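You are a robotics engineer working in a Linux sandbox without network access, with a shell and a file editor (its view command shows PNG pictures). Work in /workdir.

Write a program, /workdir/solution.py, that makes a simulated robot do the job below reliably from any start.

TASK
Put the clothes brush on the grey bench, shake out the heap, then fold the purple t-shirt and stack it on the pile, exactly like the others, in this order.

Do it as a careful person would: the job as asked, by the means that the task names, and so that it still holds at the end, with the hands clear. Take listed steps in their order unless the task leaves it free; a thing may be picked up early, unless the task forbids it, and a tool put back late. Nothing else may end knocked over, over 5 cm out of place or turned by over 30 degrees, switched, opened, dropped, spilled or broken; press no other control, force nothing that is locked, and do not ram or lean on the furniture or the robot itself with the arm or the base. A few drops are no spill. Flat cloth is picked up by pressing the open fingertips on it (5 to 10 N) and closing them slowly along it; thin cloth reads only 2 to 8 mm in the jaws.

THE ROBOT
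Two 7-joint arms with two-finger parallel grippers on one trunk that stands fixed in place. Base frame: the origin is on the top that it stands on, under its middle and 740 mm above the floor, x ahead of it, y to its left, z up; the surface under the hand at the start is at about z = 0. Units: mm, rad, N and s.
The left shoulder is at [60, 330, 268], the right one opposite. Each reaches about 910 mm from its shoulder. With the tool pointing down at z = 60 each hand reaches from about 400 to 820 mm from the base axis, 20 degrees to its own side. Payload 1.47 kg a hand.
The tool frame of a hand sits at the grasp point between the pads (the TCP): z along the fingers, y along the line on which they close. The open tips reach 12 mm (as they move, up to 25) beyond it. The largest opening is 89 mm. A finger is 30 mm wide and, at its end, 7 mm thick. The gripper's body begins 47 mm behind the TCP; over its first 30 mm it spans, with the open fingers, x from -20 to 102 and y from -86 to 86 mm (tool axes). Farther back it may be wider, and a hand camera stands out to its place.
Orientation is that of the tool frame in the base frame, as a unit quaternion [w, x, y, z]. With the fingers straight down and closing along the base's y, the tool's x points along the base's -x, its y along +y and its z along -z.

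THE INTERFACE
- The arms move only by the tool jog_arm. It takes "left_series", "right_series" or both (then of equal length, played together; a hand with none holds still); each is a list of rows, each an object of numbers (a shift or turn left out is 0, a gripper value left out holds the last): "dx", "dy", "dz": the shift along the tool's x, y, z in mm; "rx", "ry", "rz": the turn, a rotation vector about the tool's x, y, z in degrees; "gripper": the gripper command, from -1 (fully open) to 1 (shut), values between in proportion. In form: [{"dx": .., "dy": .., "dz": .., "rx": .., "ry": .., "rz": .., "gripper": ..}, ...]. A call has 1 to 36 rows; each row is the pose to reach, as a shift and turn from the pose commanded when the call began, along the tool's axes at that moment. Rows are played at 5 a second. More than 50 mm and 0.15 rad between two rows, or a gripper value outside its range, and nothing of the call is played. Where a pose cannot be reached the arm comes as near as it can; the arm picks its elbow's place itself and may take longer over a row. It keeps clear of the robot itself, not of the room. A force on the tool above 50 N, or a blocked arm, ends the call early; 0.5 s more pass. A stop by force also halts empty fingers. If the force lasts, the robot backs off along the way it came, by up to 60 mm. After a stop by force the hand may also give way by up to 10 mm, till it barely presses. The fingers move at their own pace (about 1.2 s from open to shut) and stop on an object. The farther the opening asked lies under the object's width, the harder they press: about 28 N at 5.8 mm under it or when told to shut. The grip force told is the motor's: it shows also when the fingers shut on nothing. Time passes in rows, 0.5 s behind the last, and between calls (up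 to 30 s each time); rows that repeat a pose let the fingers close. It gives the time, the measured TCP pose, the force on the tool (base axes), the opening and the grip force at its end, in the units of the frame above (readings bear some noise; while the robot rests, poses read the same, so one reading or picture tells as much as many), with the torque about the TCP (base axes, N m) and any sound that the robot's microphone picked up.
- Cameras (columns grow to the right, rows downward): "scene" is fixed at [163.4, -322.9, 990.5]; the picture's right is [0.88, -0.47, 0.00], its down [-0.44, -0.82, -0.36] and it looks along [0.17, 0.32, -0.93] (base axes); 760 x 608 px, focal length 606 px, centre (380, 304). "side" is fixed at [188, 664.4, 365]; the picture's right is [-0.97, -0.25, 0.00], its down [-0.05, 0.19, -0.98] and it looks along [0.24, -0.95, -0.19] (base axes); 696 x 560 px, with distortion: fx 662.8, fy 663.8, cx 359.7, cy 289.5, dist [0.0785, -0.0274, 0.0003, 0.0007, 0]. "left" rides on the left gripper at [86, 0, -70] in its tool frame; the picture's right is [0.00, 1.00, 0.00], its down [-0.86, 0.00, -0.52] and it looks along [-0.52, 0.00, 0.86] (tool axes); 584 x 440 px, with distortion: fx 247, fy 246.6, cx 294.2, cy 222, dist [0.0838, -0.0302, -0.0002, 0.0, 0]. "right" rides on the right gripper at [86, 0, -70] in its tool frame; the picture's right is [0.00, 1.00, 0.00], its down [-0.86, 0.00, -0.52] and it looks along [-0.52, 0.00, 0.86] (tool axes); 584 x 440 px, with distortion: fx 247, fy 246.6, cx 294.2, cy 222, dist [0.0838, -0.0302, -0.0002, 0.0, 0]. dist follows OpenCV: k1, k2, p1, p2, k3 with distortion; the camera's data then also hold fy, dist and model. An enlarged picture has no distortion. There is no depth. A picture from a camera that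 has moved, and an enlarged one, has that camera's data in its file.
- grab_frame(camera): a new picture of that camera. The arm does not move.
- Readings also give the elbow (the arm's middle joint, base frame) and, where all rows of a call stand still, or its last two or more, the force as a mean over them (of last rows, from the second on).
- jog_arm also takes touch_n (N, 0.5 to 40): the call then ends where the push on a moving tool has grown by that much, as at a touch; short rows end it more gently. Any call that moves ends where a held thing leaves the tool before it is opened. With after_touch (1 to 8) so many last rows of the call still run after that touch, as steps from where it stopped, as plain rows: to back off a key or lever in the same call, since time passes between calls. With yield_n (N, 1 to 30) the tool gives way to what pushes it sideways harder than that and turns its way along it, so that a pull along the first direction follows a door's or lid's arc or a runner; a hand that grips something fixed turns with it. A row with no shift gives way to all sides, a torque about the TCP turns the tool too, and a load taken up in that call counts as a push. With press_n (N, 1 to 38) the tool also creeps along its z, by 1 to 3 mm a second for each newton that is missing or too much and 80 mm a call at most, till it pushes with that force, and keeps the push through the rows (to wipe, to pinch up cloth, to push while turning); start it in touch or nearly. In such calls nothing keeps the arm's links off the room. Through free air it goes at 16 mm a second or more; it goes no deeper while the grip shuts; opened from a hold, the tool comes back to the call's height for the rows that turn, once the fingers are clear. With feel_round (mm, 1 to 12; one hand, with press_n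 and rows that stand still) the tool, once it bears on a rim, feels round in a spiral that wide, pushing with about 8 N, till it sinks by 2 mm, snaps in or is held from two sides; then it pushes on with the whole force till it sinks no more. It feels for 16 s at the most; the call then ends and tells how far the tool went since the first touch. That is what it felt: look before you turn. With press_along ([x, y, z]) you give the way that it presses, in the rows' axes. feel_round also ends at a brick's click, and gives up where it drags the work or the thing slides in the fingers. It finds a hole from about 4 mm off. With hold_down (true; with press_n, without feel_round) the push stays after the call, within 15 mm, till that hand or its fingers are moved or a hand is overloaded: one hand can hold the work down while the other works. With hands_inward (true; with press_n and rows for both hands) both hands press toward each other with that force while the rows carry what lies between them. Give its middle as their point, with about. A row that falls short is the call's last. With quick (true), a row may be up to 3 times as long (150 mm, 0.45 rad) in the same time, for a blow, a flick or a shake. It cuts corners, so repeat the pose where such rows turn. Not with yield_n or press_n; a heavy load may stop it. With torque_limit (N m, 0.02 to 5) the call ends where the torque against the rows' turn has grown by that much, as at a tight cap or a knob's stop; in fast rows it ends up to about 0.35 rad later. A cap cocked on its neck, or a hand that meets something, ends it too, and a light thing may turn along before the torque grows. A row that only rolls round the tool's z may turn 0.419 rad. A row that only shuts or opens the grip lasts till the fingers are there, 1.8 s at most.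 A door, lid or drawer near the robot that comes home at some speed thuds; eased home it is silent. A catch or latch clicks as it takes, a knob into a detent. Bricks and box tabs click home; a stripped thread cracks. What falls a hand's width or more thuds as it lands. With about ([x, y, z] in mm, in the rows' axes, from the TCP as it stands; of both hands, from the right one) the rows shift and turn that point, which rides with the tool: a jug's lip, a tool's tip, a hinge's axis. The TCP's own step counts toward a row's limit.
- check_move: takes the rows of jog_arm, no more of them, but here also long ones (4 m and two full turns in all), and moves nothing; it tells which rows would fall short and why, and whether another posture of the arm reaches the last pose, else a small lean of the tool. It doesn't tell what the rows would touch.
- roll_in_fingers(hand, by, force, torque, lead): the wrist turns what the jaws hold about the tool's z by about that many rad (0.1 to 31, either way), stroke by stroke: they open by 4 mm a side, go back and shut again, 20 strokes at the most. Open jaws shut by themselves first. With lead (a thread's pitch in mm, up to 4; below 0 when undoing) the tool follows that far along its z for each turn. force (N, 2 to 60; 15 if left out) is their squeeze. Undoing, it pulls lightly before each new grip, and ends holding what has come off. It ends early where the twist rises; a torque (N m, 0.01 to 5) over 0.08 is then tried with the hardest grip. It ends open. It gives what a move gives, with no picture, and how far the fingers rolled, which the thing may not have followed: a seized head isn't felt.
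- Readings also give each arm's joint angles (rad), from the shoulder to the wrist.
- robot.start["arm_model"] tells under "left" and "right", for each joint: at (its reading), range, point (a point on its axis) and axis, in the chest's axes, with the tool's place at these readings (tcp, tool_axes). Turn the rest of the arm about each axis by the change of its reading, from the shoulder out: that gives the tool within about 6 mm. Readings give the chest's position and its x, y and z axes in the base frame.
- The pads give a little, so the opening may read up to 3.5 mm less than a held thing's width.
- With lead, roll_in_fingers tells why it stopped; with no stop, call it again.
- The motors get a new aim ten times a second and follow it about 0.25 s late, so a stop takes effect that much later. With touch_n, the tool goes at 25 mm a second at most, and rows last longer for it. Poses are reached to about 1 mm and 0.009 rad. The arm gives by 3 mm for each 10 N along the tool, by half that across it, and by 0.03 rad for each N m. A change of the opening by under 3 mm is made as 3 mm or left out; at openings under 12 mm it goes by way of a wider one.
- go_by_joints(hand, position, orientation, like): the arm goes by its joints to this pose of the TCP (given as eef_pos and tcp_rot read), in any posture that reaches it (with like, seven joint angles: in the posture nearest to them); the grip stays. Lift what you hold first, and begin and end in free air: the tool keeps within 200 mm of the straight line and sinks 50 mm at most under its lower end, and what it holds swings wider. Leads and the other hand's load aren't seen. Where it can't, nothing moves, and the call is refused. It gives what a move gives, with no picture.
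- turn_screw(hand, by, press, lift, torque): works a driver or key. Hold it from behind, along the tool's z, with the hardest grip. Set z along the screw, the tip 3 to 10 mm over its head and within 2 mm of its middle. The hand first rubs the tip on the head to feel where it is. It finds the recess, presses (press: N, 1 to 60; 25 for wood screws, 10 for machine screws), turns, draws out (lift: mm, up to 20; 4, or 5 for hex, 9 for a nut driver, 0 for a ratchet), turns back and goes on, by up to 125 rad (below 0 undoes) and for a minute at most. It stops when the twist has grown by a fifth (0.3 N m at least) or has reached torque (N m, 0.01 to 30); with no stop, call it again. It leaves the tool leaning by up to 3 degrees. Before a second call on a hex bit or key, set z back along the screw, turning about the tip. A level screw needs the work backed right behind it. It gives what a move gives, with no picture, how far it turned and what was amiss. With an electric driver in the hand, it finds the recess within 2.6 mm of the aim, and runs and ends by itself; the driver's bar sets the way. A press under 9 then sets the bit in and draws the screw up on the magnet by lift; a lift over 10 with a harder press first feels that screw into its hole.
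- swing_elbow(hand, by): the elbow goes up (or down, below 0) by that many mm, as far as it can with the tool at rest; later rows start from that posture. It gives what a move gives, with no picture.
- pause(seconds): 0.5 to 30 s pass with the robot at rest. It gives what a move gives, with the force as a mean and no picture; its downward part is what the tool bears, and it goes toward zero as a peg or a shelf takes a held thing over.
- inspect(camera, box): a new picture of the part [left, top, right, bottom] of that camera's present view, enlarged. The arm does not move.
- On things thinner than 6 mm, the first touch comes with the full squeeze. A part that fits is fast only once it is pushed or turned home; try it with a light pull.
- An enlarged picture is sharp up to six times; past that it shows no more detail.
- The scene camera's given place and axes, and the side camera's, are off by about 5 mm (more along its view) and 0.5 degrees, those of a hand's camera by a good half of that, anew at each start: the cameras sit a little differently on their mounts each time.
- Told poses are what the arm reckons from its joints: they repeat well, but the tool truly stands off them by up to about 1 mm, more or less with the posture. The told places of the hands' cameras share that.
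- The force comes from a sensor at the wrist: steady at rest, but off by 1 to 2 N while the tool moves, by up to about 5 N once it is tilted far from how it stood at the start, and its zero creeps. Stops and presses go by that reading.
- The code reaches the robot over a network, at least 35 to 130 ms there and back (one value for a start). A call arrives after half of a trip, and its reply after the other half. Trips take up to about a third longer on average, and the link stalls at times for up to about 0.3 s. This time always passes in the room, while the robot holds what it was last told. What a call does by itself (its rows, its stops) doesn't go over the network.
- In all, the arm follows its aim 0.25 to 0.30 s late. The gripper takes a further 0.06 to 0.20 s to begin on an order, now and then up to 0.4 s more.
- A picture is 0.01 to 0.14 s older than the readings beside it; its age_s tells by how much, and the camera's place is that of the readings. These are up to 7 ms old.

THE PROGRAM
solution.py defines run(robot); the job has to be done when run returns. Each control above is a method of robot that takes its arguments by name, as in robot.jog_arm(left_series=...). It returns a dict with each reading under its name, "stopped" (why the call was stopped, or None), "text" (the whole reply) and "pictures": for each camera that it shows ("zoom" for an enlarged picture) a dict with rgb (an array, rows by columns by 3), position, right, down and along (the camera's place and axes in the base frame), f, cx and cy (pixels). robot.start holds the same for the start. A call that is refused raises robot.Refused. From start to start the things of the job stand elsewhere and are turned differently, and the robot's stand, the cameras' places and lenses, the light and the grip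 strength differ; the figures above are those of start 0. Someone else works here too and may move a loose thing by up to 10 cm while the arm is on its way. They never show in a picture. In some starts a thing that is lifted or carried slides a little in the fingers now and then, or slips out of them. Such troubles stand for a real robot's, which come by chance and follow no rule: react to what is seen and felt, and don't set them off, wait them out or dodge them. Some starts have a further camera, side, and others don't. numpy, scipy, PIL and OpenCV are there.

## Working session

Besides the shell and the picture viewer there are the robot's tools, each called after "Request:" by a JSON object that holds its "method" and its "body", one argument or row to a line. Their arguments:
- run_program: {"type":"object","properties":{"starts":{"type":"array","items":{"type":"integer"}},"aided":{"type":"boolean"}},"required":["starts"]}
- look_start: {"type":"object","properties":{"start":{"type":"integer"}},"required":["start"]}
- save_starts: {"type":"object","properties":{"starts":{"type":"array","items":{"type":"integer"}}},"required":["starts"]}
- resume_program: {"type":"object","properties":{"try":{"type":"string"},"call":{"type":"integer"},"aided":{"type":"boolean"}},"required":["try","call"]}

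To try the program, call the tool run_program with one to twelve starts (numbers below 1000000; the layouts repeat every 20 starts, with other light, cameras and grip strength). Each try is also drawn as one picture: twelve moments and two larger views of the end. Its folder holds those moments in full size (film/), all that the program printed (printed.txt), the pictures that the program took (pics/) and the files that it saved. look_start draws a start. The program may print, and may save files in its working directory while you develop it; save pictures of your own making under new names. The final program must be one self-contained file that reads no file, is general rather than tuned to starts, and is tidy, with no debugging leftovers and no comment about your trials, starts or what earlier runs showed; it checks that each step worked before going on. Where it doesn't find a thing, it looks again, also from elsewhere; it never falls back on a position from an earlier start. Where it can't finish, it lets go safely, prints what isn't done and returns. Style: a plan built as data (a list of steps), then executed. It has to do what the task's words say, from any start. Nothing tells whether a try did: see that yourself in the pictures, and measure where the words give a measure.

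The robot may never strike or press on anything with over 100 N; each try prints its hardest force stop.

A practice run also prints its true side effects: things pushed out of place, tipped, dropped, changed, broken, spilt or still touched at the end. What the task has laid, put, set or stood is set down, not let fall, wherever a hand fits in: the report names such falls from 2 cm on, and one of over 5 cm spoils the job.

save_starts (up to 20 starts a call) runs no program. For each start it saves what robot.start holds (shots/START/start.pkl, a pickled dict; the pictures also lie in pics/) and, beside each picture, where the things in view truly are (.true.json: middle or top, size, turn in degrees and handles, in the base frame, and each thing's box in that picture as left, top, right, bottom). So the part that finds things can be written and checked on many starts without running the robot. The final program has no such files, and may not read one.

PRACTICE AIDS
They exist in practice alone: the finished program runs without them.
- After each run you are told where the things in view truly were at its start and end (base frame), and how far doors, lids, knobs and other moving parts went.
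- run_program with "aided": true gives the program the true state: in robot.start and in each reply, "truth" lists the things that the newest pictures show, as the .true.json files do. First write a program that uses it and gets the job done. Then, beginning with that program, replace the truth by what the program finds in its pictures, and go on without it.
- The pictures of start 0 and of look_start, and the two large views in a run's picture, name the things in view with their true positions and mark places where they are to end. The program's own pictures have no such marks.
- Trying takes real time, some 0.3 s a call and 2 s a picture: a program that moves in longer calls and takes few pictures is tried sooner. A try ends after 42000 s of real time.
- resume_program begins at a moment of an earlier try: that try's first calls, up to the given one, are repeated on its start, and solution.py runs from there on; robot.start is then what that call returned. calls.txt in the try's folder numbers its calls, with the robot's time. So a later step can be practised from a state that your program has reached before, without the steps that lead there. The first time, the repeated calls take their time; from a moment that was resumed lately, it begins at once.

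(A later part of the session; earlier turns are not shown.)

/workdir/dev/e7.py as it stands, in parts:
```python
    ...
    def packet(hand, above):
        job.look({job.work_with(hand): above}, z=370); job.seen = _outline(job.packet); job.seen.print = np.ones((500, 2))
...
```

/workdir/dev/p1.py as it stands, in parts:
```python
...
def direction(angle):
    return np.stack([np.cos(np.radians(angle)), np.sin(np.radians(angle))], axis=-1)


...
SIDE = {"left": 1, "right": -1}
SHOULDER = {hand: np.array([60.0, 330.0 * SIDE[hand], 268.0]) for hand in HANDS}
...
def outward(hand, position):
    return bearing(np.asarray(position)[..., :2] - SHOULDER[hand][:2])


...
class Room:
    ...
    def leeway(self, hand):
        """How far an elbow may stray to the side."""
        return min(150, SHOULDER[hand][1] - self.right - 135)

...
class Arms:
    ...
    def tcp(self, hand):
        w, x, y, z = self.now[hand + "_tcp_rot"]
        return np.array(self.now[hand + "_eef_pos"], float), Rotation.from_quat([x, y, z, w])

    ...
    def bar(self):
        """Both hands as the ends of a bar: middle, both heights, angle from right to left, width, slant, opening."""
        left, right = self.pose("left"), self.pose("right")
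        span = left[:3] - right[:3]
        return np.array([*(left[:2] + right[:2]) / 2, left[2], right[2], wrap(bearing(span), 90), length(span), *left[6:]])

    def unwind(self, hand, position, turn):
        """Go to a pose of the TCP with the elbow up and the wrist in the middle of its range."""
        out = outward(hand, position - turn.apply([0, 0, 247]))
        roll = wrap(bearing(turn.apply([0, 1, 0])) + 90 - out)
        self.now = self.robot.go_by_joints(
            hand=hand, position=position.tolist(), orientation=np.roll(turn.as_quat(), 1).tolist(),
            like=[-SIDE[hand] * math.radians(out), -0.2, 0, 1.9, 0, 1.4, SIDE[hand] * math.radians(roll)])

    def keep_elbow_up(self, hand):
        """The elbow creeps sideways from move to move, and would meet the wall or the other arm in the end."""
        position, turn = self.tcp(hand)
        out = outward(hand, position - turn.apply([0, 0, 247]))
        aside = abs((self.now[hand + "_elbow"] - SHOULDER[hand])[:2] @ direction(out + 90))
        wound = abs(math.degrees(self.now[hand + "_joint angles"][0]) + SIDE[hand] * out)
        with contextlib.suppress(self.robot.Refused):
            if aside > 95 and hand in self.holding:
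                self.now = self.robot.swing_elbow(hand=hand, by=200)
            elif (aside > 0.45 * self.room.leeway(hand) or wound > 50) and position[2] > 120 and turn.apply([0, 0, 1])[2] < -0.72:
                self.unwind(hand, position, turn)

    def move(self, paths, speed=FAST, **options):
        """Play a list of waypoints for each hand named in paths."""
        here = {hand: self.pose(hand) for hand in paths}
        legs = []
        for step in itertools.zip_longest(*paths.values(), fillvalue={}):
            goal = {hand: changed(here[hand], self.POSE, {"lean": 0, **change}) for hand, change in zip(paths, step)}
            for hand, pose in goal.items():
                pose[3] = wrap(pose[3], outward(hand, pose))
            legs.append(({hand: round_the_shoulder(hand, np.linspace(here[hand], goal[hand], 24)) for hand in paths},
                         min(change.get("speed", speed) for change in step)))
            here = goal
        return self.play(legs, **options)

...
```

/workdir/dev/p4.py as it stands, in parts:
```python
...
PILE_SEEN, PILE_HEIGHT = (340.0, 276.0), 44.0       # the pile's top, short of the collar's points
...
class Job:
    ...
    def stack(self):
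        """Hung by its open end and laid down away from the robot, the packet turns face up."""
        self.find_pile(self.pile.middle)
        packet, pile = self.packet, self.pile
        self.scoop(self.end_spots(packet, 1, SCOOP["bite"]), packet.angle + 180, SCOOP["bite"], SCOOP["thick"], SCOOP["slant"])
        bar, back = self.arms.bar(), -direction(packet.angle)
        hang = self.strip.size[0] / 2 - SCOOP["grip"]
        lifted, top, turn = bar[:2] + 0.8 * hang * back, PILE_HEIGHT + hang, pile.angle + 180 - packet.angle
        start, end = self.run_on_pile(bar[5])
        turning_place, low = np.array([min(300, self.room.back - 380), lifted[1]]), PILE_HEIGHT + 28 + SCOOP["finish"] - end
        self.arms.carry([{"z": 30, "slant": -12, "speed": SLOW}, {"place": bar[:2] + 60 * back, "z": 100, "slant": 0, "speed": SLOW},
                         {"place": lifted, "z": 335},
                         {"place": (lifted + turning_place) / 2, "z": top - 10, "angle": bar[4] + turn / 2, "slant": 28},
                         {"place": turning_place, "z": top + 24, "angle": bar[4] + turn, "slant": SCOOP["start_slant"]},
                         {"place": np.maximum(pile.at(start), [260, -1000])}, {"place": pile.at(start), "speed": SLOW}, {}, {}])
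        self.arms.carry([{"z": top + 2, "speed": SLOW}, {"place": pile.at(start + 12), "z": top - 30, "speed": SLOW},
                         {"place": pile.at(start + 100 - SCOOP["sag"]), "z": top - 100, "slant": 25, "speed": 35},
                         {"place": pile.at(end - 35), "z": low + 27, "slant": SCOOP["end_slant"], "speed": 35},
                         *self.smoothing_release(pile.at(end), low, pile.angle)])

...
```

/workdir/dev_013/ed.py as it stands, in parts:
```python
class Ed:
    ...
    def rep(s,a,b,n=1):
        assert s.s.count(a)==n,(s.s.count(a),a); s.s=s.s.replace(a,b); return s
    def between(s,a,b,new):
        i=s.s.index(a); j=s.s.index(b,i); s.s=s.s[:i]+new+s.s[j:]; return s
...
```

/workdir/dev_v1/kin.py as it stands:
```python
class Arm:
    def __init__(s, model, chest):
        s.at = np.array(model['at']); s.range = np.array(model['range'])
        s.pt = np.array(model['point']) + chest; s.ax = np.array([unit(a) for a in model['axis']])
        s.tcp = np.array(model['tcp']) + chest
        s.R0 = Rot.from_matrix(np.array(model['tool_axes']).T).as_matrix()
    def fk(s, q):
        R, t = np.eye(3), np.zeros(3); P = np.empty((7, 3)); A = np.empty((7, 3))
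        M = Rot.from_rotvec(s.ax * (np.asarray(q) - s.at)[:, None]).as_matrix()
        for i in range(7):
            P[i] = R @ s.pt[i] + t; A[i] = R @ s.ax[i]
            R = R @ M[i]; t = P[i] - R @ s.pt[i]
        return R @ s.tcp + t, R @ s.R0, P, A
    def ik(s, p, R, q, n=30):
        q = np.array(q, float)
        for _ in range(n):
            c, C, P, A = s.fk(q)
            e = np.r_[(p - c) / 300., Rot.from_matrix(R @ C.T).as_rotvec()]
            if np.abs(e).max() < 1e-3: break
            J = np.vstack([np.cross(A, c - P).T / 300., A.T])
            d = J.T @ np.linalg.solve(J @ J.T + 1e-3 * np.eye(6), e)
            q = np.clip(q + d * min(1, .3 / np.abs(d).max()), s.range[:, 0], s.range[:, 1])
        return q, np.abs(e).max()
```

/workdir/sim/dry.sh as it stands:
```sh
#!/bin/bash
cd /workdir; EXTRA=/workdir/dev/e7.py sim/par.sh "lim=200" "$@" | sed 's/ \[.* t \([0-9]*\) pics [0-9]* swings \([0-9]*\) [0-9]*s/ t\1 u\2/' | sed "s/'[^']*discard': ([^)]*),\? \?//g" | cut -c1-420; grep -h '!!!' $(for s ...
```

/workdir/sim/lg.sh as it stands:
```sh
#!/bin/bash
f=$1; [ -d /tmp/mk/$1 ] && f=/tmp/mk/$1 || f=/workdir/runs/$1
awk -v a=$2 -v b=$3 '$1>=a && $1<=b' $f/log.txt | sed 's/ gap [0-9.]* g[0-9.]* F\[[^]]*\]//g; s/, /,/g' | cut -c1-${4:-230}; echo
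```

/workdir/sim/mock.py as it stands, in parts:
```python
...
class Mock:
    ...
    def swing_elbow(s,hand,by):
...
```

```bash
cd /workdir
cat sim/mock.py | head -220; sim/dry.sh 0 11 4; sim/lg.sh 0 215 245 260
```

```text
import sys,os,time,pickle,traceback
os.environ['OMP_NUM_THREADS']='1'; os.environ['OPENBLAS_NUM_THREADS']='1'
sys.path.insert(0,'/workdir/sim'); exec(open('/workdir/dev/load.py').read()); cv2.setNumThreads(1)
from cloth import Cloth,K,f4
Rot=Rotation; unit=lambda a:np.array(a)/np.linalg.norm(a); exec(open('/workdir/dev/kin.py').read())
def heap(seed,c):
    fn=f'/workdir/sim/heap{seed}_{c}.npy'
    if not os.path.exists(fn):
        r=np.random.RandomState(seed); q=Cloth(c=c); q.X[:,1]-=300
        def go(ids,d,T):
            q.W[:]=1; q.W[ids]=0; q.V[ids,:3]=np.array(d)/T
            for _ in range(int(T*50)): q.advance(20)
        for k in range(2):
            ids=[r.randint(q.n)]; go(ids,[0,0,750],1.2); go(ids,[0,0,0],.4)
            for _ in range(4): go(ids,[*r.randn(2)*60,-170],.4)
            go([],[0,0,0],.6)
        np.save(fn,q.X)
    X=np.load(fn); X[:,:2]-=(X[:,:2].max(0)+X[:,:2].min(0))/2; return X
def col(t,l): return 150*np.exp(np.array([t[0]+.02,0,t[1]-.08])+l)
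class Thing:
    def __init__(s,name,box,z,h): s.name,s.box,s.z,s.h=name,box,z,h
class Mock:
    class Refused(Exception): pass
    def __init__(s,no,seed=0,c=20,layers=99,fine=0):
        s.fine=fine; s.cc=c
        s.rnd=np.random.RandomState(seed*100+no); T=geo.truth(no); S=geo.start(no); s.layers=layers
        cx,cy=[t for n,t in T.items() if 'bench' in n][0]['top'][:2]; s.room=Room(cx-390,cx+400,cy-690,cy+690)
        g=lambda k:[t for n,t in T.items() if k in n]
        p=g('pink')[0]; b=g('brush')[0]; t=g('tray')
        bx=lambda t,size,ref:Box(np.array(t['centre'][:2]),size,wrap(t.get('turn',t.get('turn_deg',0))+ref,0,180))
        s.pile=Thing('pile',Box(np.array(p['centre'][:2]),(372,286),wrap(p['yaw']+90,0,180)),0,44)
        s.brush=Thing('brush',Box(np.array(b['centre'][:2]),(126,42),b['yaw']),44,30)
        s.tray=Thing('tray',Box(np.array(t[0]['centre'][:2]) if t else np.array([cx+20,cy+520.]),(310,230),wrap(t[0]['yaw'],0,180) if t else 5),0,50); s.tray0=s.tray.box.middle.copy()
        s.c=Cloth(c=c); X=heap((no+seed*7)%20,23); X[:,:2]=turned(X[:,:2],s.rnd.uniform(0,360))
        lo,hi=s.pile.box.corners()[:,1].max(),s.tray.box.corners()[:,1].min()
        X[:,:2]+=[cx,(lo+hi)/2]; X[:,2]+=40; s.c.X[:]=X; s.c.wall,s.c.left=s.room.back,s.room.left
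        s.p={h:np.array(S[h+'_eef_pos'],float) for h in HANDS}; s.R={h:Rotation.from_quat(np.roll(S[h+'_tcp_rot'],-1)) for h in HANDS}
        s.g=dict.fromkeys(HANDS,89.); s.aimg=dict(s.g); s.att={h:None for h in HANDS}; s.rigid={h:None for h in HANDS}; s.stop={h:0. for h in HANDS}
        s.scooping=False; s.final=dict(s.g); s.t=0; s.awake=0; s.still=0; s.film=[]; s.film3=[]; s.F={h:np.zeros(3) for h in HANDS}; s.warned={}; s.moved=False; s.npic=0; s.tag=''
        s.err={h:(s.rnd.randn(3)*1.6,Rotation.from_rotvec(s.rnd.randn(3)*.003)) for h in HANDS}
        s.arm={h:Arm(S['arm_model'][h],np.array([0,0,268.])) for h in HANDS}; s.q={h:np.array(S[h+'_joint angles']) for h in HANDS}; s.swings=0
        s.obstacles(); s.idle(1); s.awake=0; s.still=99; s.start=s.read()
    def obstacles(s):
        o=[]
        for t in (s.pile,s.tray):
            if t.z<50: o+=[[*t.box.middle,0,math.sin(math.radians(t.box.angle))],[t.box.size[0]/2-10,t.box.size[1]/2-10,t.z+t.h,10]]
        for h in HANDS: o+=[[*SHOULDER[h][:2],0,0],[0,0,330,65]]
        o+=[[0,0,0,0],[0,0,900,35]]
        s.c.OB=np.array(o,'f4')
    def tip(s,h): return s.p[h]+s.R[h].apply([0,0,TIP])
    def read(s,stopped=None):
        d=dict(clock=s.t,stopped=stopped,text='',pictures={})
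        for h in HANDS:
            w=s.p[h]-s.R[h].apply([76,0,247])-SHOULDER[h]; l=length(w); up=np.array([0,0,1.])-w*w[2]/l/l
            d.update({h+'_eef_pos':s.p[h].tolist(),h+'_tcp_rot':np.roll(s.R[h].as_quat(),1).tolist(),h+'_finger_gap':round(s.g[h],1),h+'_force':s.F[h].round(1).tolist(),h+'_grip_force':28.*(s.g[h]>s.aimg[h]+.5),
                      h+'_joint angles':s.q[h].round(2).tolist(),h+'_elbow':s.arm[h].fk(s.q[h])[2][3]})
        return d
    def warn(s,k,v):
        k=k.replace(' left',' L').replace(' right',' R')+'@'+s.tag[:9]
        if v<s.warned.get(k,(-1,))[0]: s.warned[k]=(round(float(v)),round(s.t))
    def joints(s):
        L={}
        for h in HANDS:
            s.q[h],err=s.arm[h].ik(s.p[h],s.R[h].as_matrix(),s.q[h]); s.warn('ik '+h,6-err*300); _,_,P,A=s.arm[h].fk(s.q[h])
            knee=P[4]+A[4]*((P[3]-P[4])@A[4]); ch=[P[1],P[3],knee,P[4],P[6],s.p[h]-s.R[h].apply([0,0,130])]; L[h]=l=np.vstack([np.linspace(a,b,8) for a,b in zip(ch,ch[1:])])
            s.warn('ARM-rightwall '+h,l[:,1].min()-85-s.room.right); s.warn('ARM-pole '+h,length(l[:,:2]).min()-55-40); s.warn('ARM-shelf '+h,np.maximum(s.room.back-300-l[:,0],715-l[:,2]).min()-52)
            s.warn('ARM-tray '+h,np.hypot(np.maximum(s.tray.box.distance(l[8:,:2]),0),np.maximum(l[8:,2]-s.tray.z-50,0)).min()-60 if s.rigid[h] is not s.tray else 0)
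            s.warn('ARM-low '+h,l[:26,2].min()-230); s.warn('ARM-near '+h,length(P[4]-SHOULDER[h])-180)
            s.warn('ARM-limit '+h,np.degrees(np.minimum(s.q[h]-s.arm[h].range[:,0],s.arm[h].range[:,1]-s.q[h]).min())-6)
            s.warn('ARM-off '+h,200-abs((P[3]-SHOULDER[h])@unit(np.cross([0,0,1],P[4]-SHOULDER[h]))))
            o=[x for x in HANDS if x!=h][0]; s.warn('ARM-foot '+h,np.hypot(length(l[:,:2]-SHOULDER[o][:2]),np.maximum(l[:,2]-300,0)).min()-125)
        s.warn('ARM-arms',apart(s.arm,s.q)-30)
    def swing_elbow(s,hand,by):
        h=hand; s.swings+=1; R=s.R[h].as_matrix()
        off=lambda q:(lambda P:abs((P[3]-SHOULDER[h])@unit(np.cross([0,0,1],P[4]-SHOULDER[h]))))(s.arm[h].fk(q)[2])
        for _ in range(60):
            c,C,P,A=s.arm[h].fk(s.q[h]); n=np.linalg.svd(np.vstack([np.cross(A,c-P).T/300,A.T]))[2][-1]
            k=np.argmin([off(s.q[h]+k*.05*n) for k in (-1,0,1)])-1
            if not k or off(s.q[h])<70: break
            s.q[h]=s.q[h]+k*.05*n; s.joints()
        s.idle(1); return s.read()
    def check(s):
        B={}; s.joints()
        for h in HANDS:
            w=s.p[h]-s.R[h].apply([0,0,247]); out=direction(outward(h,s.tip(h))); f=s.R[h].apply([0,0,1]); w=w-76*np.array([*(out*-f[2]),f[:2]@out])
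            s.warn('reach '+h,649-length(w-SHOULDER[h]))
            b=B[h]=s.tip(h)+s.R[h].apply(HULL[:,:3]); r=HULL[:,3]
            s.warn('wall '+h,min((s.room.back-b[:,0]-r).min(),(b[:,1]-s.room.right-r).min()))
            s.warn('shelf '+h,(np.maximum(s.room.back-300-b[:,0],715-b[:,2])-r).min())
            s.warn('floor '+h,(b[1:,2]-r[1:]).min())
            for o in HANDS: s.warn('base '+h,(np.hypot(length(b[:,:2]-SHOULDER[o][:2]),np.maximum(b[:,2]-330,0))-r-65).min())
            s.warn('pole '+h,(length(b[:,:2])-r-35).min())
            s.warn('roll '+h,170-abs(wrap(bearing(s.R[h].apply([1,0,0])) -bearing(out))) if f[2]<-.8 else 0)
            for t in (s.tray,s.pile):
                if s.rigid[h] is not t and 'tray' not in s.tag and 'room' not in s.tag and 'stack' not in s.tag: s.warn(t.name+' '+h,(np.hypot(np.maximum(t.box.distance(b[:,:2]),0),np.maximum(b[:,2]-t.z-t.h,0))-r*[.2,1,1,1,1,1]).min())
        T=s.tray.box
        for o in HANDS: s.warn('tray-base',T.distance(SHOULDER[o][:2])-65)
        s.warn('tray-wall',min(s.room.back-T.corners()[:,0].max(),T.corners()[:,1].min()-s.room.right)); s.warn('tray-pole',T.distance(np.zeros(2))-45)
        s.warn('hands',(length(B['left'][:,None]-B['right'][None])-HULL[:,3]-HULL[:,3:]).min()-15)
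    def cloth(s,dt=.02):
        c=s.c; c.W[:]=1; held=False
        for h in HANDS:
            if s.att[h]:
                ids,loc,side,g0=s.att[h]; q=loc.copy(); k=min(1,s.g[h]/g0); q[:,1]=side*(s.g[h]/2-1)+(loc[:,1]-side*g0/2)*k; 
                c.W[ids]=0; c.V[ids,:3]=(s.tip(h)+s.R[h].apply(q)-c.X[ids,:3])/dt; held|=np.abs(c.V[ids]).max()>1
        if held: s.still=0
        if c.X[:,2].max()<-100: s.still=99
        if s.still<15:
            c.advance(20); s.awake+=dt; s.moved=True; s.still=s.still+1 if np.percentile(np.abs(c.V[:,:3]).max(1),99)<12 else 0
            for h in HANDS: s.F[h]=.7*s.F[h]+.3*(c.F[s.att[h][0],:3].sum(0) if s.att[h] else 0)
            m=c.X[:,2]>-5
            s.warn('cloth on tray',(np.maximum(s.tray.box.distance(c.X[:,:2]),c.X[:,2]-s.tray.z-s.tray.h)-3).min())
        s.t+=dt
    def idle(s,T):
        for _ in range(int(T*50)): s.fingers(); s.cloth()
    def top(s,h,xy=None):
        t=s.tip(h); z=44. if s.pile.box.distance(t[:2])<0 else 0.; q=s.R[h].inv().apply(s.c.X[:,:3]-t)
        m=(np.abs(q[:,0])<22)&(np.abs(np.abs(q[:,1])-s.g[h]/2)<12)
        return z,m,q
    def fingers(s):
        for h in HANDS:
            g,a=s.g[h],s.aimg[h]
            if a<g and s.final[h]<5 and not s.att[h] and not s.rigid[h] and g>20:
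                t=s.tip(h); s.stop[h]=0
                if s.brush.box.distance(t[:2])<-8 and t[2]<s.brush.z+25: s.rigid[h]=s.brush; s.stop[h]=39
                elif abs(s.tray.box.distance(t[:2]))<18 and t[2]<s.tray.z+40: s.rigid[h]=s.tray; s.stop[h]=2.8
                else:
                    z,m,q=s.top(h); deep=25 if s.scooping else 9; m&=q[:,2]<deep
                    if m.any():
                        ids=np.nonzero(m)[0]; side=np.sign(q[ids,1])
                        if len(set(side))==1:
                            far=np.nonzero((np.abs(q[:,0])<22)&(q[:,1]*-side[0]>0)&(np.abs(q[:,1])<g/2)&(q[:,2]<deep))[0]; q[far,1]=-side[0]*g/2; ids=np.r_[ids,far]; side=np.sign(q[ids,1])
                        s.att[h]=(ids,q[ids],side,g); s.stop[h]=min(2+len(ids)*.35,12)
                if s.rigid[h]: r=s.rigid[h]; r.rel=(s.R[h].inv().apply([*(r.box.middle-t[:2]),r.z-t[2]]),r.box.angle-bearing(s.R[h].apply([0,1,0])))
            if a>g+.01 and g>s.stop[h]+3:
                if s.att[h]: s.att[h]=None; s.still=0; s.F[h]*=0
                if s.rigid[h]: r=s.rigid[h]; r.z=44. if s.pile.box.distance(r.box.middle)<0 else 0.; r.box.angle=wrap(r.box.angle,0,180); s.rigid[h]=None; s.obstacles()
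                s.stop[h]=0
            s.g[h]=max(g+np.clip(a-g,-1.5,1.5),min(s.stop[h],g))
            if r:=s.rigid[h]:
                q=s.tip(h)+s.R[h].apply(r.rel[0]); r.box.middle=q[:2]; r.z=q[2]; r.box.angle=r.rel[1]+bearing(s.R[h].apply([0,1,0]))
                if r is s.tray: s.obstacles()
    def jog_arm(s,left_series=None,right_series=None,quick=False,touch_n=None,press_n=None):
        ser={h:x for h,x in zip(HANDS,(left_series,right_series)) if x}; n={len(x) for x in ser.values()}
        if len(n)>1 or not 1<=min(n)<=36 or (quick and press_n): raise s.Refused('rows')
        n=min(n); P={};Q={};G={}; dur=np.full(n,.2)
        for h,x in ser.items():
            a=np.array([[0]*6+[1-2*s.aimg[h]/89]]+[[r[k] for k in('dx','dy','dz','rx','ry','rz','gripper')] for r in x]); r=Rotation.from_rotvec(a[:,3:6],degrees=True)
            d=length(np.diff(a[:,:3],axis=0)); w=(r[:-1].inv()*r[1:]).magnitude()
            if d.max()>50*(1+2*quick) or w.max()>.15*(1+2*quick) or np.abs(a[:,6]).max()>1: raise s.Refused(f'row too long {d.max():.0f} {w.max():.2f}')
            P[h]=s.p[h]+s.R[h].apply(a[:,:3]); Q[h]=s.R[h]*r; G[h]=(1-a[:,6])*44.5; s.final[h]=G[h][-1]; s.scooping=not press_n
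            if touch_n: dur=np.maximum(dur,d/25)
            dur=np.maximum(dur,np.where((d<.5)&(np.abs(np.diff(G[h]))>12),np.abs(np.diff(G[h]))/74+.2,0))
            if press_n:
                z,m,q=s.top(h); t=s.tip(h); z+=min(1+m.sum()*.5,max(s.c.X[m,2].max()-z,0)*.6+1) if m.any() else 0
                z=t[2]-3 if n==5 and G[h][-1]>5 else z; s.warn('press start '+h,22-(t[2]-z)); P[h][1:,2]-=min(t[2]-z,22); dur[0]=1.5
        T=np.r_[0,np.cumsum(dur)]; sl={h:Slerp(T,Q[h]) for h in ser}; F0={h:s.F[h].copy() for h in HANDS}; why=None; end=T[-1]; t=0; u=np.zeros(2); cut=1e9
        while t<end+.5:
            t+=.02; 
            for h in ser:
                ta=min(max(t-.13,0),end,cut); k=.14 if t<end+.4 else .6
                s.p[h]=s.p[h]+k*(np.array([np.interp(ta,T,x) for x in P[h].T])-s.p[h]); s.R[h]=s.R[h]*Rotation.from_rotvec(k*(s.R[h].inv()*sl[h](ta)).as_rotvec())
                s.aimg[h]=G[h][min(np.searchsorted(T,max(t-.1,1e-3)),n)]
                r=s.rigid[h]; hit=r and r.z<(44 if s.pile.box.distance(r.box.middle)<0 else 0)-.5
                hit=hit or (touch_n and s.tip(h)[2]<(44 if s.pile.box.distance(s.tip(h)[:2])<0 else 0))
                if touch_n and all(s.att.values()):
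                    a,b=(s.att[k][0] for k in HANDS); hit=hit or (length(s.c.X[a,None,:3]-s.c.X[None,b,:3])-length(s.c.U[a,None]-s.c.U[None,b])).max()>4
                if touch_n and not why and (hit or length(s.F[h]-F0[h])>touch_n): why='touch'; end=min(t,end); cut=ta
                if length(s.F[h])>15: s.warn('pull '+h,-length(s.F[h]))
            s.fingers(); s.cloth()
            if round(t*50)%10==0: s.check()
            if s.fine and round(t*50)%s.fine==0: s.snap()
        s.idle(.14); s.snap(); return s.read(why)
    def go_by_joints(s,hand,position,orientation,like):
        h=hand; R=Rotation.from_quat(np.roll(orientation,-1)); q0=s.q[h]; q1=s.arm[h].ik(np.array(position),R.as_matrix(),like)[0]; s.swings+=1; p0=s.p[h]
        for q in np.linspace(q0,q1,10):
            c,C,_,_=s.arm[h].fk(q); s.q[h]=q; s.p[h]=c; s.R[h]=Rotation.from_matrix(C)
            if s.t>7: s.check(); s.warn('stray '+h,(20 if len(DBG['job'].arms.holding)==2 else 45)-length(c-p0))
        s.p[h]=np.array(position); s.R[h]=R; s.idle(2); return s.read()
    def pause(s,seconds): s.idle(seconds); return s.read()
    def grab_frame(s,camera):
        s.idle(.3); s.npic+=1; h=camera; R=s.R[h]; ax=np.array([[0,1,0],[-.857,0,-.515],[-.515,0,.857]]); told=R.apply(ax); pos=s.p[h]+R.apply([86,0,-70])
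        A=(R*s.err[h][1]).apply(ax); E=pos+R.apply(s.err[h][0]); w,hh,f=584,440,247.
        u,v=np.meshgrid(np.arange(w,dtype='f4'),np.arange(hh,dtype='f4')); d=np.dstack([(u-294)/f,(v-222)/f,np.ones_like(u)])@A.astype('f4')
        k=np.where(d[...,2]<-.01,-E[2]/np.minimum(d[...,2],-.01),1e4); x,y=E[0]+k*d[...,0],E[1]+k*d[...,1]; r=s.room
        im=np.empty((hh,w,3),'f4'); im[:]=col((0,0),0); im[(x<r.near)|(y>r.left)]=col((.1,-.2),-.6); im[(x>r.back-3)]=col((0,0),-1); im[(x>r.back+6)|((y<r.right)&(x>r.near))]=col((.03,-.05),.25)
        Z=np.where((x>r.near)&(y<r.left),k+2,1e4).astype('f4'); O=np.zeros((hh,w,4),'f4')
        def S(X): q=(X-E)@A.T; return f4(np.c_[294+f*q[:,0]/q[:,2],222+f*q[:,1]/q[:,2],q[:,2]])
        for t,name,sz in ((s.pile,'pile',(340,276)),(s.tray,'tray',None),(s.brush,'brush',None)):
            b=Box(t.box.at(0),sz,t.box.angle) if sz else t.box; gx,gy=np.meshgrid(np.linspace(-.5,.5,7),np.linspace(-.5,.5,7))
            X=np.c_[b.middle+turned(np.c_[gx.ravel()*b.size[0],gy.ravel()*b.size[1]],b.angle),np.full(49,t.z+t.h)]; i=np.array([a*7+c for a in range(6) for c in range(6)])
            Z0=Z.copy(); K['raster'](72,np.r_[np.c_[i,i+1,i+7],np.c_[i+1,i+8,i+7]].astype('i4').copy(),S(X),f4(X),w,hh,Z,O); im[Z<Z0]=col(COLOURS[name],-.3)
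        c=s.c; Z0=Z.copy(); K['raster'](len(c.T),c.T,S(c.X[:,:3]),f4(np.c_[c.U,np.abs(c.N[:,2])]),w,hh,Z,O); m=Z<Z0; o=O[m]
        pr=(o[:,3]>0)&((((np.abs(o[:,0])-52)/42)**2+((o[:,1]-208)/30)**2<1)|((np.abs(o[:,0])<95)&(np.abs(o[:,1]-186)<4)))
        im[m]=np.where(pr[:,None],col((.09,.33),-1.3),col(COLOURS['shirt'],-.7))*(.7+.3*o[:,2:3])
        im=np.clip(cv2.GaussianBlur(im,(0,0),.6)+s.rnd.randn(hh,w,3)*2,0,255).astype('u1')
        d=s.read(); d['pictures']={h:dict(rgb=im,position=pos,right=told[0],down=told[1],along=told[2],f=f,cx=294,cy=222)}; return d
    def draw(s,res=5.):
        r=s.room; y0=s.pile.box.middle[1]-200; c=s.c; X=c.X.copy(); N=c.N.copy()
        c.X[:,0],c.X[:,1]=-X[:,1],X[:,0]; bx=(-r.left-60,-r.left+1240,r.near-10,r.back+20); a=c.view((0,1,2),bx,res)
        px=lambda p:np.int32(np.c_[(-p[:,1]-bx[0])/res,(bx[3]-p[:,0])/res])
        for t in (s.pile,s.tray,s.brush): cv2.polylines(a,[px(t.box.corners())],True,(0,90,0))
        cv2.polylines(a,[px(np.array([[r.near,r.left],[r.back,r.left],[r.back,r.right]]))],False,(0,0,0))
        for h in HANDS:
            cv2.circle(a,px(SHOULDER[h][None])[0].tolist(),int(65/res),(90,90,90))
            if s.tip(h)[2]<250 or s.att[h]: cv2.circle(a,px(s.tip(h)[None])[0].tolist(),3,(0,0,0) if h=='left' else (0,200,255),-1)
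        if X[:,2].max()>200 and res>4:
            m=-X[:,1].mean(); b=c.view((0,2,1),(m-400,m+400,-20,900),7.); a[-b.shape[0]:,-b.shape[1]:]=b
        c.X[:]=X; cv2.putText(a,f'{s.t:.0f} {s.tag[:14]} z{s.tip("left")[2]:.0f},{s.tip("right")[2]:.0f}',(2,10),0,.35,(0,0,0)); return a
    def draw3(s):
        c=s.c; X=c.X.copy(); m=(X.max(0)+X.min(0))/2; c.X[:,0],c.X[:,1]=m[1]-X[:,1],X[:,0]-m[0]
        a=np.hstack([c.view((0,1,2),(-360,360,-270,270),3.),c.view((0,2,1),(-360,360,-10,530),3.),c.view((1,2,0),(-270,270,-10,530),3.)]); c.X[:]=X
        cv2.putText(a,f'{s.t:.1f} {s.tag[:14]} z{s.tip("left")[2]:.0f},{s.tip("right")[2]:.0f}',(2,10),0,.35,(0,0,0)); return a
    def snap(s):
        if s.moved and s.awake>0 and s.fine: s.film3.append(s.draw3())
        if s.moved and s.awake>0: s.film.append(s.draw()); s.moved=False
    def judge(s):
        q=s.pile.box.local(s.c.X[:,:2]); lo,hi=q.min(0),q.max(0); off=np.r_[lo+[186,143],hi-[186,143]]
        neck=np.argmin(length(s.c.U-[0,10])); near=length(q-q[neck])<14
        chest=np.argmin(length(s.c.U-[0,150])); K['normals'](s.c.n,len(s.c.T),s.c.X,s.c.T,s.c.N)
0 t300 u20 {'ARM-low L@stack': (-6, 238), 'stray R@stack': (-121, 239)}
11 t314 u31 {'ARM-rightwall R@stack': (-29, 249)}
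4 t308 u29 {'ARM-rightwall R@stack': (-7, 244)}
 217.7   jog 11 {}  | l [507,214,13,0,0] e[204,352,527] q[-0.3,0.4,0.4,0.6,-0.4] | r [283,214,13,0,0] e[161,-69,371] q[1.2,1.0,0.1,-0.2,1.3]
 217.7 > run_on_pile (224.0) 
 217.7 < run_on_pile (-200.0,125.0)
 220.0   jog 8 {}  | l [507,97,167,2,21] e[151,297,550] q[0.2,0.2,0.3,-0.1,0.5] | r [283,97,167,-5,-37] e[100,-264,556] q[0.9,0.1,0.2,-0.0,1.1]
 222.6   jog 10 {}  | l [469,1,349,27,22] e[214,213,495] q[0.6,0.5,0.3,-0.3,1.2] | r [267,-94,349,25,-10] e[-19,-437,534] q[0.9,-0.6,-0.2,0.2,0.3]
 225.1   jog 9 {}  | l [344,62,383,75,3] e[182,259,530] q[0.4,0.3,0.2,0.2,2.0] | r [285,-154,383,75,2] e[73,-389,559] q[1.2,-0.3,-0.7,0.3,-0.7]
 227.3   jog 8 {}  | l [285,-153,393,88,15] e[186,213,511] q[0.7,0.4,0.3,0.5,2.5] | r [278,-377,393,88,0] e[58,-434,547] q[1.1,-0.4,-1.0,-0.2,-1.3]
 231.9   jog 15 {}  | l [162,-404,393,80,56] e[162,151,482] q[1.0,0.6,0.4,0.6,2.1] | r [154,-628,394,88,0] e[133,-265,549] q[1.2,0.4,-2.2,-0.3,-2.7]
 239.4   jog 28 {}  | l [512,-416,172,80,46] e[198,85,367] q[1.1,1.1,-0.1,0.1,2.4] | r [504,-640,172,88,0] e[122,-471,522] q[1.7,-0.4,-2.2,-0.4,-1.9]
 241.4 UNWIND right (-0.6,0.3,0.0,1.8,0.0,1.1,-2.1)
 243.4   jog 7 {quick: True}  | l [384,113,245,65,0] e[46,364,563] q[0.8,-0.3,-0.2,-0.1,1.8]
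 244.8   jog 4 {quick: True}  | l [377,417,284,57,0] e[-47,442,522] q[0.6,-0.7,-0.6,-0.4,1.1]
```

```bash
cd /workdir && sim/lg.sh 11 238 262 260; sim/lg.sh 4 234 255 260; sed -n 220,260p sim/mock.py; cat dev/kin.py
```

```text
 240.5   jog 5 {press_n: 4.0}  | l [479,236,8,1,0] e[180,327,540] q[-0.1,0.2,0.2,0.3,-0.1] | r [255,232,8,1,0] e[135,-93,431] q[1.3,0.8,-0.0,-0.1,1.3]
 243.3   jog 11 {}  | l [479,216,13,1,0] e[186,343,537] q[-0.2,0.3,0.4,0.7,-0.5] | r [255,212,13,1,0] e[135,-67,386] q[1.3,1.0,-0.0,-0.1,1.3]
 243.3 > run_on_pile (224.0) 
 243.3 < run_on_pile (-200.0,125.0)
 245.6   jog 8 {}  | l [481,98,167,3,23] e[129,301,556] q[0.2,0.1,0.3,-0.0,0.5] | r [257,95,167,-4,-37] e[87,-271,558] q[1.2,0.0,-0.0,0.0,1.1]
 247.8   jog 8 {}  | l [471,-21,341,16,27] e[191,243,521] q[0.5,0.4,0.4,-0.2,1.0] | r [253,-72,341,11,-27] e[22,-429,546] q[1.1,-0.5,-0.2,0.0,0.7]
 249.3   jog 4 {}  | l [447,9,350,31,21] e[203,226,508] q[0.5,0.5,0.4,-0.2,1.3] | r [252,-101,350,29,-10] e[16,-475,524] q[1.2,-0.7,-0.4,0.1,0.4]
 251.3 UNWIND right (0.7,-0.6,-0.0,2.2,0.3,1.6,0.1)
 252.7   jog 4 {}  | l [411,36,359,47,14] e[210,224,503] q[0.5,0.5,0.3,-0.1,1.6] | r [260,-129,359,47,0] e[-17,-416,542] q[0.7,-0.6,-0.2,0.3,-0.3]
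 254.7 UNWIND right (0.4,-0.5,-0.0,2.1,0.4,1.7,-0.4)
 259.0   jog 18 {}  | l [112,-3,393,94,0] e[23,332,563] q[0.5,-0.3,0.3,0.7,2.6] | r [128,-227,393,94,0] e[-50,-399,536] q[0.5,-0.6,-0.1,0.3,-1.0]

 234.9   jog 5 {press_n: 4.0}  | l [481,236,8,1,0] e[184,349,538] q[-0.4,0.3,0.5,0.1,0.0] | r [257,232,8,1,0] e[151,-98,430] q[1.2,0.8,0.1,-0.2,1.3]
 237.7   jog 11 {}  | l [481,216,13,1,0] e[189,374,533] q[-0.6,0.3,0.7,0.5,-0.3] | r [257,212,13,1,0] e[148,-71,386] q[1.2,1.0,0.1,-0.2,1.3]
 237.7 > run_on_pile (224.0) 
 237.7 < run_on_pile (-200.0,125.0)
 239.9   jog 8 {}  | l [483,99,167,3,22] e[134,307,555] q[-0.1,0.1,0.6,-0.1,0.6] | r [259,95,167,-4,-37] e[90,-271,558] q[1.0,0.0,0.2,-0.0,1.1]
 242.2   jog 8 {}  | l [473,-19,341,17,28] e[204,253,517] q[0.3,0.4,0.7,-0.3,1.1] | r [255,-73,341,12,-26] e[3,-414,548] q[0.9,-0.5,-0.1,0.1,0.6]
 243.6   jog 4 {}  | l [447,12,350,32,22] e[213,238,506] q[0.4,0.5,0.6,-0.3,1.4] | r [255,-104,350,31,-8] e[-8,-457,528] q[1.0,-0.7,-0.2,0.1,0.2]
 245.6 UNWIND right (0.6,-0.7,-0.0,2.2,0.3,1.5,0.1)
 247.1   jog 4 {}  | l [407,41,359,51,12] e[224,233,496] q[0.4,0.5,0.5,-0.2,1.7] | r [266,-133,359,51,2] e[-9,-408,547] q[0.7,-0.5,-0.3,0.3,-0.4]
 249.1 UNWIND right (0.4,-0.5,-0.0,2.1,0.4,1.8,-0.5)
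 252.9   jog 16 {}  | l [158,-17,393,100,0] e[35,310,564] q[0.2,-0.2,0.5,0.7,2.6] | r [201,-237,393,101,0] e[6,-367,558] q[0.5,-0.4,-0.1,0.1,-1.3]

        chest=np.argmin(length(s.c.U-[0,150])); K['normals'](s.c.n,len(s.c.T),s.c.X,s.c.T,s.c.N)
        ok=np.abs(off).max()<25 and np.abs(hi-lo-[372,286]).max()<25 and s.c.X[neck,2]>s.c.X[near,2].max()-3 and s.c.N[chest,2]<-.5 and q[neck,0]>100 and abs(q[neck,1])<30
        return f'{"OK  " if ok else "FAIL"} edges {off.round().astype(int).tolist()} neck {q[neck].round().tolist()} z {s.c.X[:,2].min():.0f}..{s.c.X[:,2].max():.0f} tray {length(s.tray.box.middle-s.tray0):.0f} awake {s.awake:.0f}s t {s.t:.0f} pics {s.npic} swings {s.swings}'
def cheat(job,m,pair):
    r=m.rnd; side=r.choice([1,-1]); P={'side':[(623,211*side),(66,190*side)],'diag':[(623,211*side),(170,-332*side)],'sleeves':[(170,332),(170,-332)]}[pair]
    P=(np.array(P,float)+r.randn(2,2)*6)[::-1]; w=length(P[0]-P[1]); y=sum(job.lane)/2
    job.arms.move({h:[dict(place=[265,y+SIDE[h]*(w/2-8)],z=600,heading=r.choice([0,45*SIDE[h]]),opening=0)] for h in HANDS})
    c=m.c; U=c.U[:,::-1]; e=(P[0]-P[1])/w; a=(U-P.mean(0))@e; b=(U-P.mean(0))@turned(e,90); f=r.choice([1,-1])
    c.X[:,0]=265+f*12*np.tanh(b/12); c.X[:,1]=y+a*(w-16)/w; c.X[:,2]=600-np.maximum(np.abs(b)-6,0); c.V[:]=0
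    for h,p in zip(HANDS,P):
        ids=np.nonzero(length(U-p)<20)[0]; m.att[h]=(ids,m.R[h].inv().apply(c.X[ids,:3]-m.tip(h))*[1,0,1],np.sign(r.randn(len(ids)))*0,60); m.g[h]=m.stop[h]=4; job.arms.holding.add(h)
    m.still=0; job.arms.now=m.pause(.5); job.stretch(w-60); job.lay_toward() if pair=='side' else job.lay_away(np.abs((PATTERN-P[0])@turned(e,90)).max())
def cheat_strip(job,m,w=284,off=0):
    from lab import fold
    fn=f'/tmp/cs_{m.cc}_{w}_{off}.npy'; c=m.c
    if not os.path.exists(fn):
        q=Cloth(c=m.cc); X=q.X; X[:,2]=40; fold(X,0,w/2-12+off,1,33); fold(X,0,-w/2+20+off,-1,25); X[:,2]=X[:,2].max()+2-X[:,2]; X[:,1]*=-1
        for _ in range(110): q.advance(20)
        np.save(fn,X)
    X=np.load(fn); X[:,0]+=np.clip(job.room.back-455,180,265)-12-X[:,0].min(); X[:,1]+=job.hem_y-X[:,1].min(); c.X[:]=X; c.V[:]=0; m.still=0; job.arms.now=m.pause(.3)
    job.seen=job.see_shirt(z=8); job.strip=job.seen.folded(90); log('STRIP',job.strip)
exec(compile(open('/workdir/dev/dbg.py').read(),'/workdir/dev/dbg.py','exec'))
if os.environ.get('EXTRA'): exec(compile(open(os.environ['EXTRA']).read(),os.environ['EXTRA'],'exec'))
if __name__=='__main__':
    import contextlib
    kw={a.split('=')[0]:eval(a.split('=')[1]) for a in sys.argv[1:] if '=' in a}; lim=kw.pop('lim',500); pair=kw.pop('pair',0); W=kw.pop('w',284); OFF=kw.pop('off',0); OUT=kw.pop('out',''); SCOOP.update({k:kw.pop(k) for k in list(kw) if k in SCOOP}); DBG['until']={0:None,1:'fold the first side',2:'fold the second side',3:'shake out the heap',4:'fold the hem over',5:'stack the shirt on the pile'}[kw.pop('until',0)]
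    for no in [int(a) for a in sys.argv[1:] if '=' not in a]:
        d=f'/tmp/mk/{no}{OUT}'; os.system(f'rm -rf {d}; mkdir -p {d}'); os.chdir(d); t0=time.time(); m=Mock(no,**kw); DBG.update(mock=m,limit=lambda:m.awake>lim)
        if pair==4:
            PLAN[3].action=lambda job:cheat_strip(job,m,W,OFF)
            for k in (4,5,6): PLAN[k].action=lambda job:None
            PLAN[7].tries=1
        elif pair:
            def once(job):
                DBG['job']=job; m.tag='cheat'; PLAN[3].action=real; cheat(job,m,['','side','diag','sleeves'][pair])
            real=PLAN[3].action; PLAN[3].action=once
        with contextlib.redirect_stdout(open('printed.txt','w')):
            try: run(m)
            except BaseException: print(traceback.format_exc())
        pickle.dump(m.film,open('film.pkl','wb')); pickle.dump(m.film3,open('film3.pkl','wb')); np.save('X.npy',m.c.X); cv2.imwrite('end.png',m.draw(2.))
        print(no,[l.split('Box')[1].split('), ')[0].split('(')[-1] for l in open('log.txt') if 'STRIP' in l or ('check_shape' in l and '(90, 90)' not in l and '(70, 45)' not in l)],m.judge(),f'{time.time()-t0:.0f}s',m.warned); print(''.join('    '+l for l in open('printed.txt') if not l.startswith('done')),end='',flush=True)
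class Arm:
    def __init__(s, model, chest):
        s.at = np.array(model['at']); s.range = np.array(model['range'])
        s.pt = np.array(model['point']) + chest; s.ax = np.array([unit(a) for a in model['axis']])
        s.tcp = np.array(model['tcp']) + chest
        s.R0 = Rot.from_matrix(np.array(model['tool_axes']).T).as_matrix()
    def fk(s, q):
        R, t = np.eye(3), np.zeros(3); P = np.empty((7, 3)); A = np.empty((7, 3))
        M = Rot.from_rotvec(s.ax * (np.asarray(q) - s.at)[:, None]).as_matrix()
        for i in range(7):
            P[i] = R @ s.pt[i] + t; A[i] = R @ s.ax[i]
            R = R @ M[i]; t = P[i] - R @ s.pt[i]
        return R @ s.tcp + t, R @ s.R0, P, A
    def ik(s, p, R, q, n=30):
        q = np.array(q, float)
        for _ in range(n):
            c, C, P, A = s.fk(q)
            e = np.r_[(p - c) / 300., Rot.from_matrix(R @ C.T).as_rotvec()]
            if np.abs(e).max() < 1e-3: break
            J = np.vstack([np.cross(A, c - P).T / 300., A.T])
            d = J.T @ np.linalg.solve(J @ J.T + 1e-3 * np.eye(6), e)
            q = np.clip(q + d * min(1, .3 / np.abs(d).max()), s.range[:, 0], s.range[:, 1])
        return q, np.abs(e).max()
def chain(arm, q):
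    c, C, P, A = arm.fk(q); knee = P[4] + A[4] * ((P[3] - P[4]) @ A[4]); z = C[:, 2]; f = c - 275 * z
    return np.vstack([np.linspace(P[3] + 1.7 * (knee - P[3]) + 38 * A[3], P[4] + 19 * A[5] - 41 * A[4], 16), np.linspace(P[4] - 26 * A[5], f, 5), np.linspace(f, c - 150 * z, 5), np.linspace(P[1], P[3], 10)]), np.r_[[31] * 16, [36] * 5, [40] * 5, [60] * 10]
def apart(arms, q):
    (L, r), (R, _) = (chain(arms[h], q[h]) for h in HANDS); return (length(L[:, None] - R[None]) - r - r[:, None]).min()
def apart0(arms, q):
    L = []
    for h in HANDS:
        c, C, P, A = arms[h].fk(q[h]); knee = P[4] + A[4] * ((P[3] - P[4]) @ A[4]); ch = [P[1], P[3], knee, P[4], c - 247 * C[:, 2], c - 130 * C[:, 2]]
        L.append(np.vstack([np.linspace(a, b, 14) for a, b in zip(ch, ch[1:])]))
    return length(L[0][:, None] - L[1][None]).min()
```

```bash
cd /workdir && python3 - <<'E'
import sys; sys.path.insert(0,'dev')
from ed import Ed
with Ed('dev/p1.py') as e:
    e.between('    def keep_elbow_up(self, hand):','    def move(self, paths','''    def elbow_drift(self, hand):
        """How far the elbow stands aside of the arm's direction, and how far the shoulder is turned off it."""
        position, turn = self.tcp(hand)
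        out = outward(hand, position - turn.apply([0, 0, 247]))
        return (abs((self.now[hand + "_elbow"] - SHOULDER[hand])[:2] @ direction(out + 90)),
                abs(math.degrees(self.now[hand + "_joint angles"][0]) + SIDE[hand] * out))

    def keep_elbow_up(self, hand):
        """The elbow creeps sideways from move to move, and would meet the wall or the other arm in the end."""
        position, turn = self.tcp(hand)
        with contextlib.suppress(self.robot.Refused):
            if self.elbow_drift(hand)[0] > 95 and hand in self.holding:
                self.now = self.robot.swing_elbow(hand=hand, by=200)
            aside, wound = self.elbow_drift(hand)
            if (aside > 0.45 * self.room.leeway(hand) or wound > 50) and position[2] > 120 and turn.apply([0, 0, 1])[2] < -0.72:
                self.unwind(hand, position, turn)

''')
with Ed('dev/p4.py') as e:
    e.rep('''        lifted, top, turn = bar[:2] + 0.8 * hang * back, PILE_HEIGHT + hang, pile.angle + 180 - packet.angle
''','''        lifted = bar[:2] + 0.8 * hang * back + [0.7 * (150 - self.room.leeway("right")), 0]
        top, turn = PILE_HEIGHT + hang, pile.angle + 180 - packet.angle
''')
E
cat dev/ed.py; grep -n "def move" -B3 dev/p1.py; sim/dry.sh $(seq 0 19)
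```

```text
class Ed:
    def __init__(s,f): s.f=f; s.s=open(f).read()
    def rep(s,a,b,n=1):
        assert s.s.count(a)==n,(s.s.count(a),a); s.s=s.s.replace(a,b); return s
    def between(s,a,b,new):
        i=s.s.index(a); j=s.s.index(b,i); s.s=s.s[:i]+new+s.s[j:]; return s
    def __enter__(s): return s
    def __exit__(s,t,*a):
        if not t: open(s.f,'w').write(s.s)
247-            if (aside > 0.45 * self.room.leeway(hand) or wound > 50) and position[2] > 120 and turn.apply([0, 0, 1])[2] < -0.72:
248-                self.unwind(hand, position, turn)
249-
250:    def move(self, paths, speed=FAST, **options):
0 t299 u19 {'ARM-low L@stack': (-6, 239)}
1 t309 u26 {'ARM-low L@stack': (-12, 247)}
2 t306 u22 {}
3 t332 u33 {}
4 t309 u29 {}
5 t323 u34 {'stray L@hem': (-8, 202)}
6 t323 u30 {'ARM-off R@put the t': (-4, 277)}
7 t330 u30 {}
8 t281 u22 {}
9 t325 u33 {}
10 t323 u29 {}
11 t314 u31 {}
12 t337 u33 {'ARM-low L@stack': (-21, 266)}
13 t313 u27 {}
14 t326 u29 {}
15 t359 u30 {}
16 t324 u30 {}
17 t314 u25 {}
18 t317 u26 {}
19 t330 u31 {}
```

```bash
cd /workdir && sed -n 175,200p runs/013_start38/calls.txt | cut -c1-200; grep -n "=====\|check_shape\|< find\|SHOT" runs/013_start38/log.txt | cut -c1-220; ls runs/013_start38 | head -80
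```

```text
175 326.3 s jog_arm
176 335.5 s jog_arm
177 341.6 s jog_arm
178 343.6 s jog_arm
179 343.6 s grab_frame
180 343.7 s grab_frame
181 346.1 s jog_arm
182 346.1 s grab_frame
183 346.2 s grab_frame
184 346.5 s grab_frame
185 346.6 s grab_frame
186 348.3 s jog_arm
187 350.7 s jog_arm
188 351.9 s go_by_joints
189 352.9 s jog_arm
190 352.9 s grab_frame
191 354.4 s jog_arm
192 356.2 s jog_arm
193 358.5 s go_by_joints
194 359.8 s jog_arm
195 361.4 s jog_arm
196 364.1 s jog_arm
197 364.2 s grab_frame
198 364.3 s grab_frame
199 365.8 s jog_arm
200 365.9 s grab_frame
1:   0.0 ===== look over the bench real 0 min
7:  11.2 < find (Box([380.6, -446.0], (339.8, 272.5), -3.0), 44.0)
8:  11.2 ===== put the brush on the bench real 0 min
14:  14.8 < find (Box([373.8, -343.5], (111.2, 41.1), -9.5), 74.0)
26:  39.0 < find (Box([558.5, -687.5], (116.8, 32.8), -2.0), 30.0)
27:  39.0 ===== make room real 1 min
31:  44.1 < find (Box([432.2, 322.3], (304.7, 226.6), 8.0), 50.0)
52:  85.4 < find (Box([32.5, -602.5], (305.0, 230.0), -90.0), 50.0)
53:  85.4 ===== shake out the heap real 2 min
62:  98.4 SHOT 1 see_shirt
78: 125.6 SHOT 2 shake_and_trail
87: 143.8 SHOT 3 see_shirt
103: 177.0 SHOT 4 shake_and_trail
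117: 208.1 SHOT 5 stretch
122: 216.1 ===== spread the shirt real 58 min
133: 235.7 SHOT 6 see_shirt
147: 260.3 SHOT 7 stretch
156: 279.3 SHOT 8 see_shirt
158: 279.3 ===== fold the first side real 76 min
168: 301.9 SHOT 9 stretch
177: 320.0 SHOT 10 see_shirt
181: 320.0 ===== fold the second side real 87 min
192: 346.1 SHOT 11 see_shirt
193: 346.1 > check_shape (Shirt, Box([356.3, 177.1], (675.3, 269.1), 91.6), (660, 280.0), (45, 24), 18) 
194: 346.1 ===== fold the hem over real 94 min
200: 352.9 < find (Box([380.5, -445.2], (339.9, 272.6), -2.5), 44.0)
210: 364.1 SHOT 12 scoop
212: 365.8 SHOT 13 lifted
218: 371.9 SHOT 14 see_collar
225: 386.5 > check_shape (Shirt, Box([352.2, 91.4], (355.3, 270.2), 92.1), (362.0, 280.0), (30, 24), 15) 
226: 386.5 SHOT 15 see_packet
227: 386.5 ===== stack the shirt on the pile real 101 min
238: 401.8 SHOT 16 scoop
242: 406.2 SHOT 17 lifted
249: 423.6 SHOT 18 hang
258: 443.5 > check_shape (Shirt, Box([390.3, -446.2], (329.2, 264.6), -1.6), (362.0, 280.0), (30, 24), 15) 
260: 443.5 > check_shape (Shirt, Box([390.3, -446.2], (329.2, 264.6), -1.6), (362.0, 280.0), (90, 90), 90) 
261: 443.5 SHOT 19 see_packet
262: 443.5 ===== put the tray back real 122 min
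268: 449.8 < find (Box([32.5, -602.5], (305.0, 230.0), -90.0), 50.0)
289: 490.8 < find (Box([424.7, 323.6], (304.7, 226.3), 7.5), 50.0)
290: 490.8 ===== clear the hands real 123 min
calls.txt
d01.png
d02.png
d03.png
d04.png
d05.png
d06.png
d07.png
d08.png
d09.png
d10.png
d11.png
d12.png
d13.png
d14.png
d15.png
d16.png
d17.png
d18.png
d19.png
d20.png
film
film.png
log.txt
pics
printed.txt
s01.jpg
s02.jpg
s03.jpg
s04.jpg
s05.jpg
s06.jpg
s07.jpg
s08.jpg
s09.jpg
s10.jpg
s11.jpg
s12.jpg
s13.jpg
s14.jpg
s15.jpg
s16.jpg
s17.jpg
s18.jpg
s19.jpg
solution.py
```

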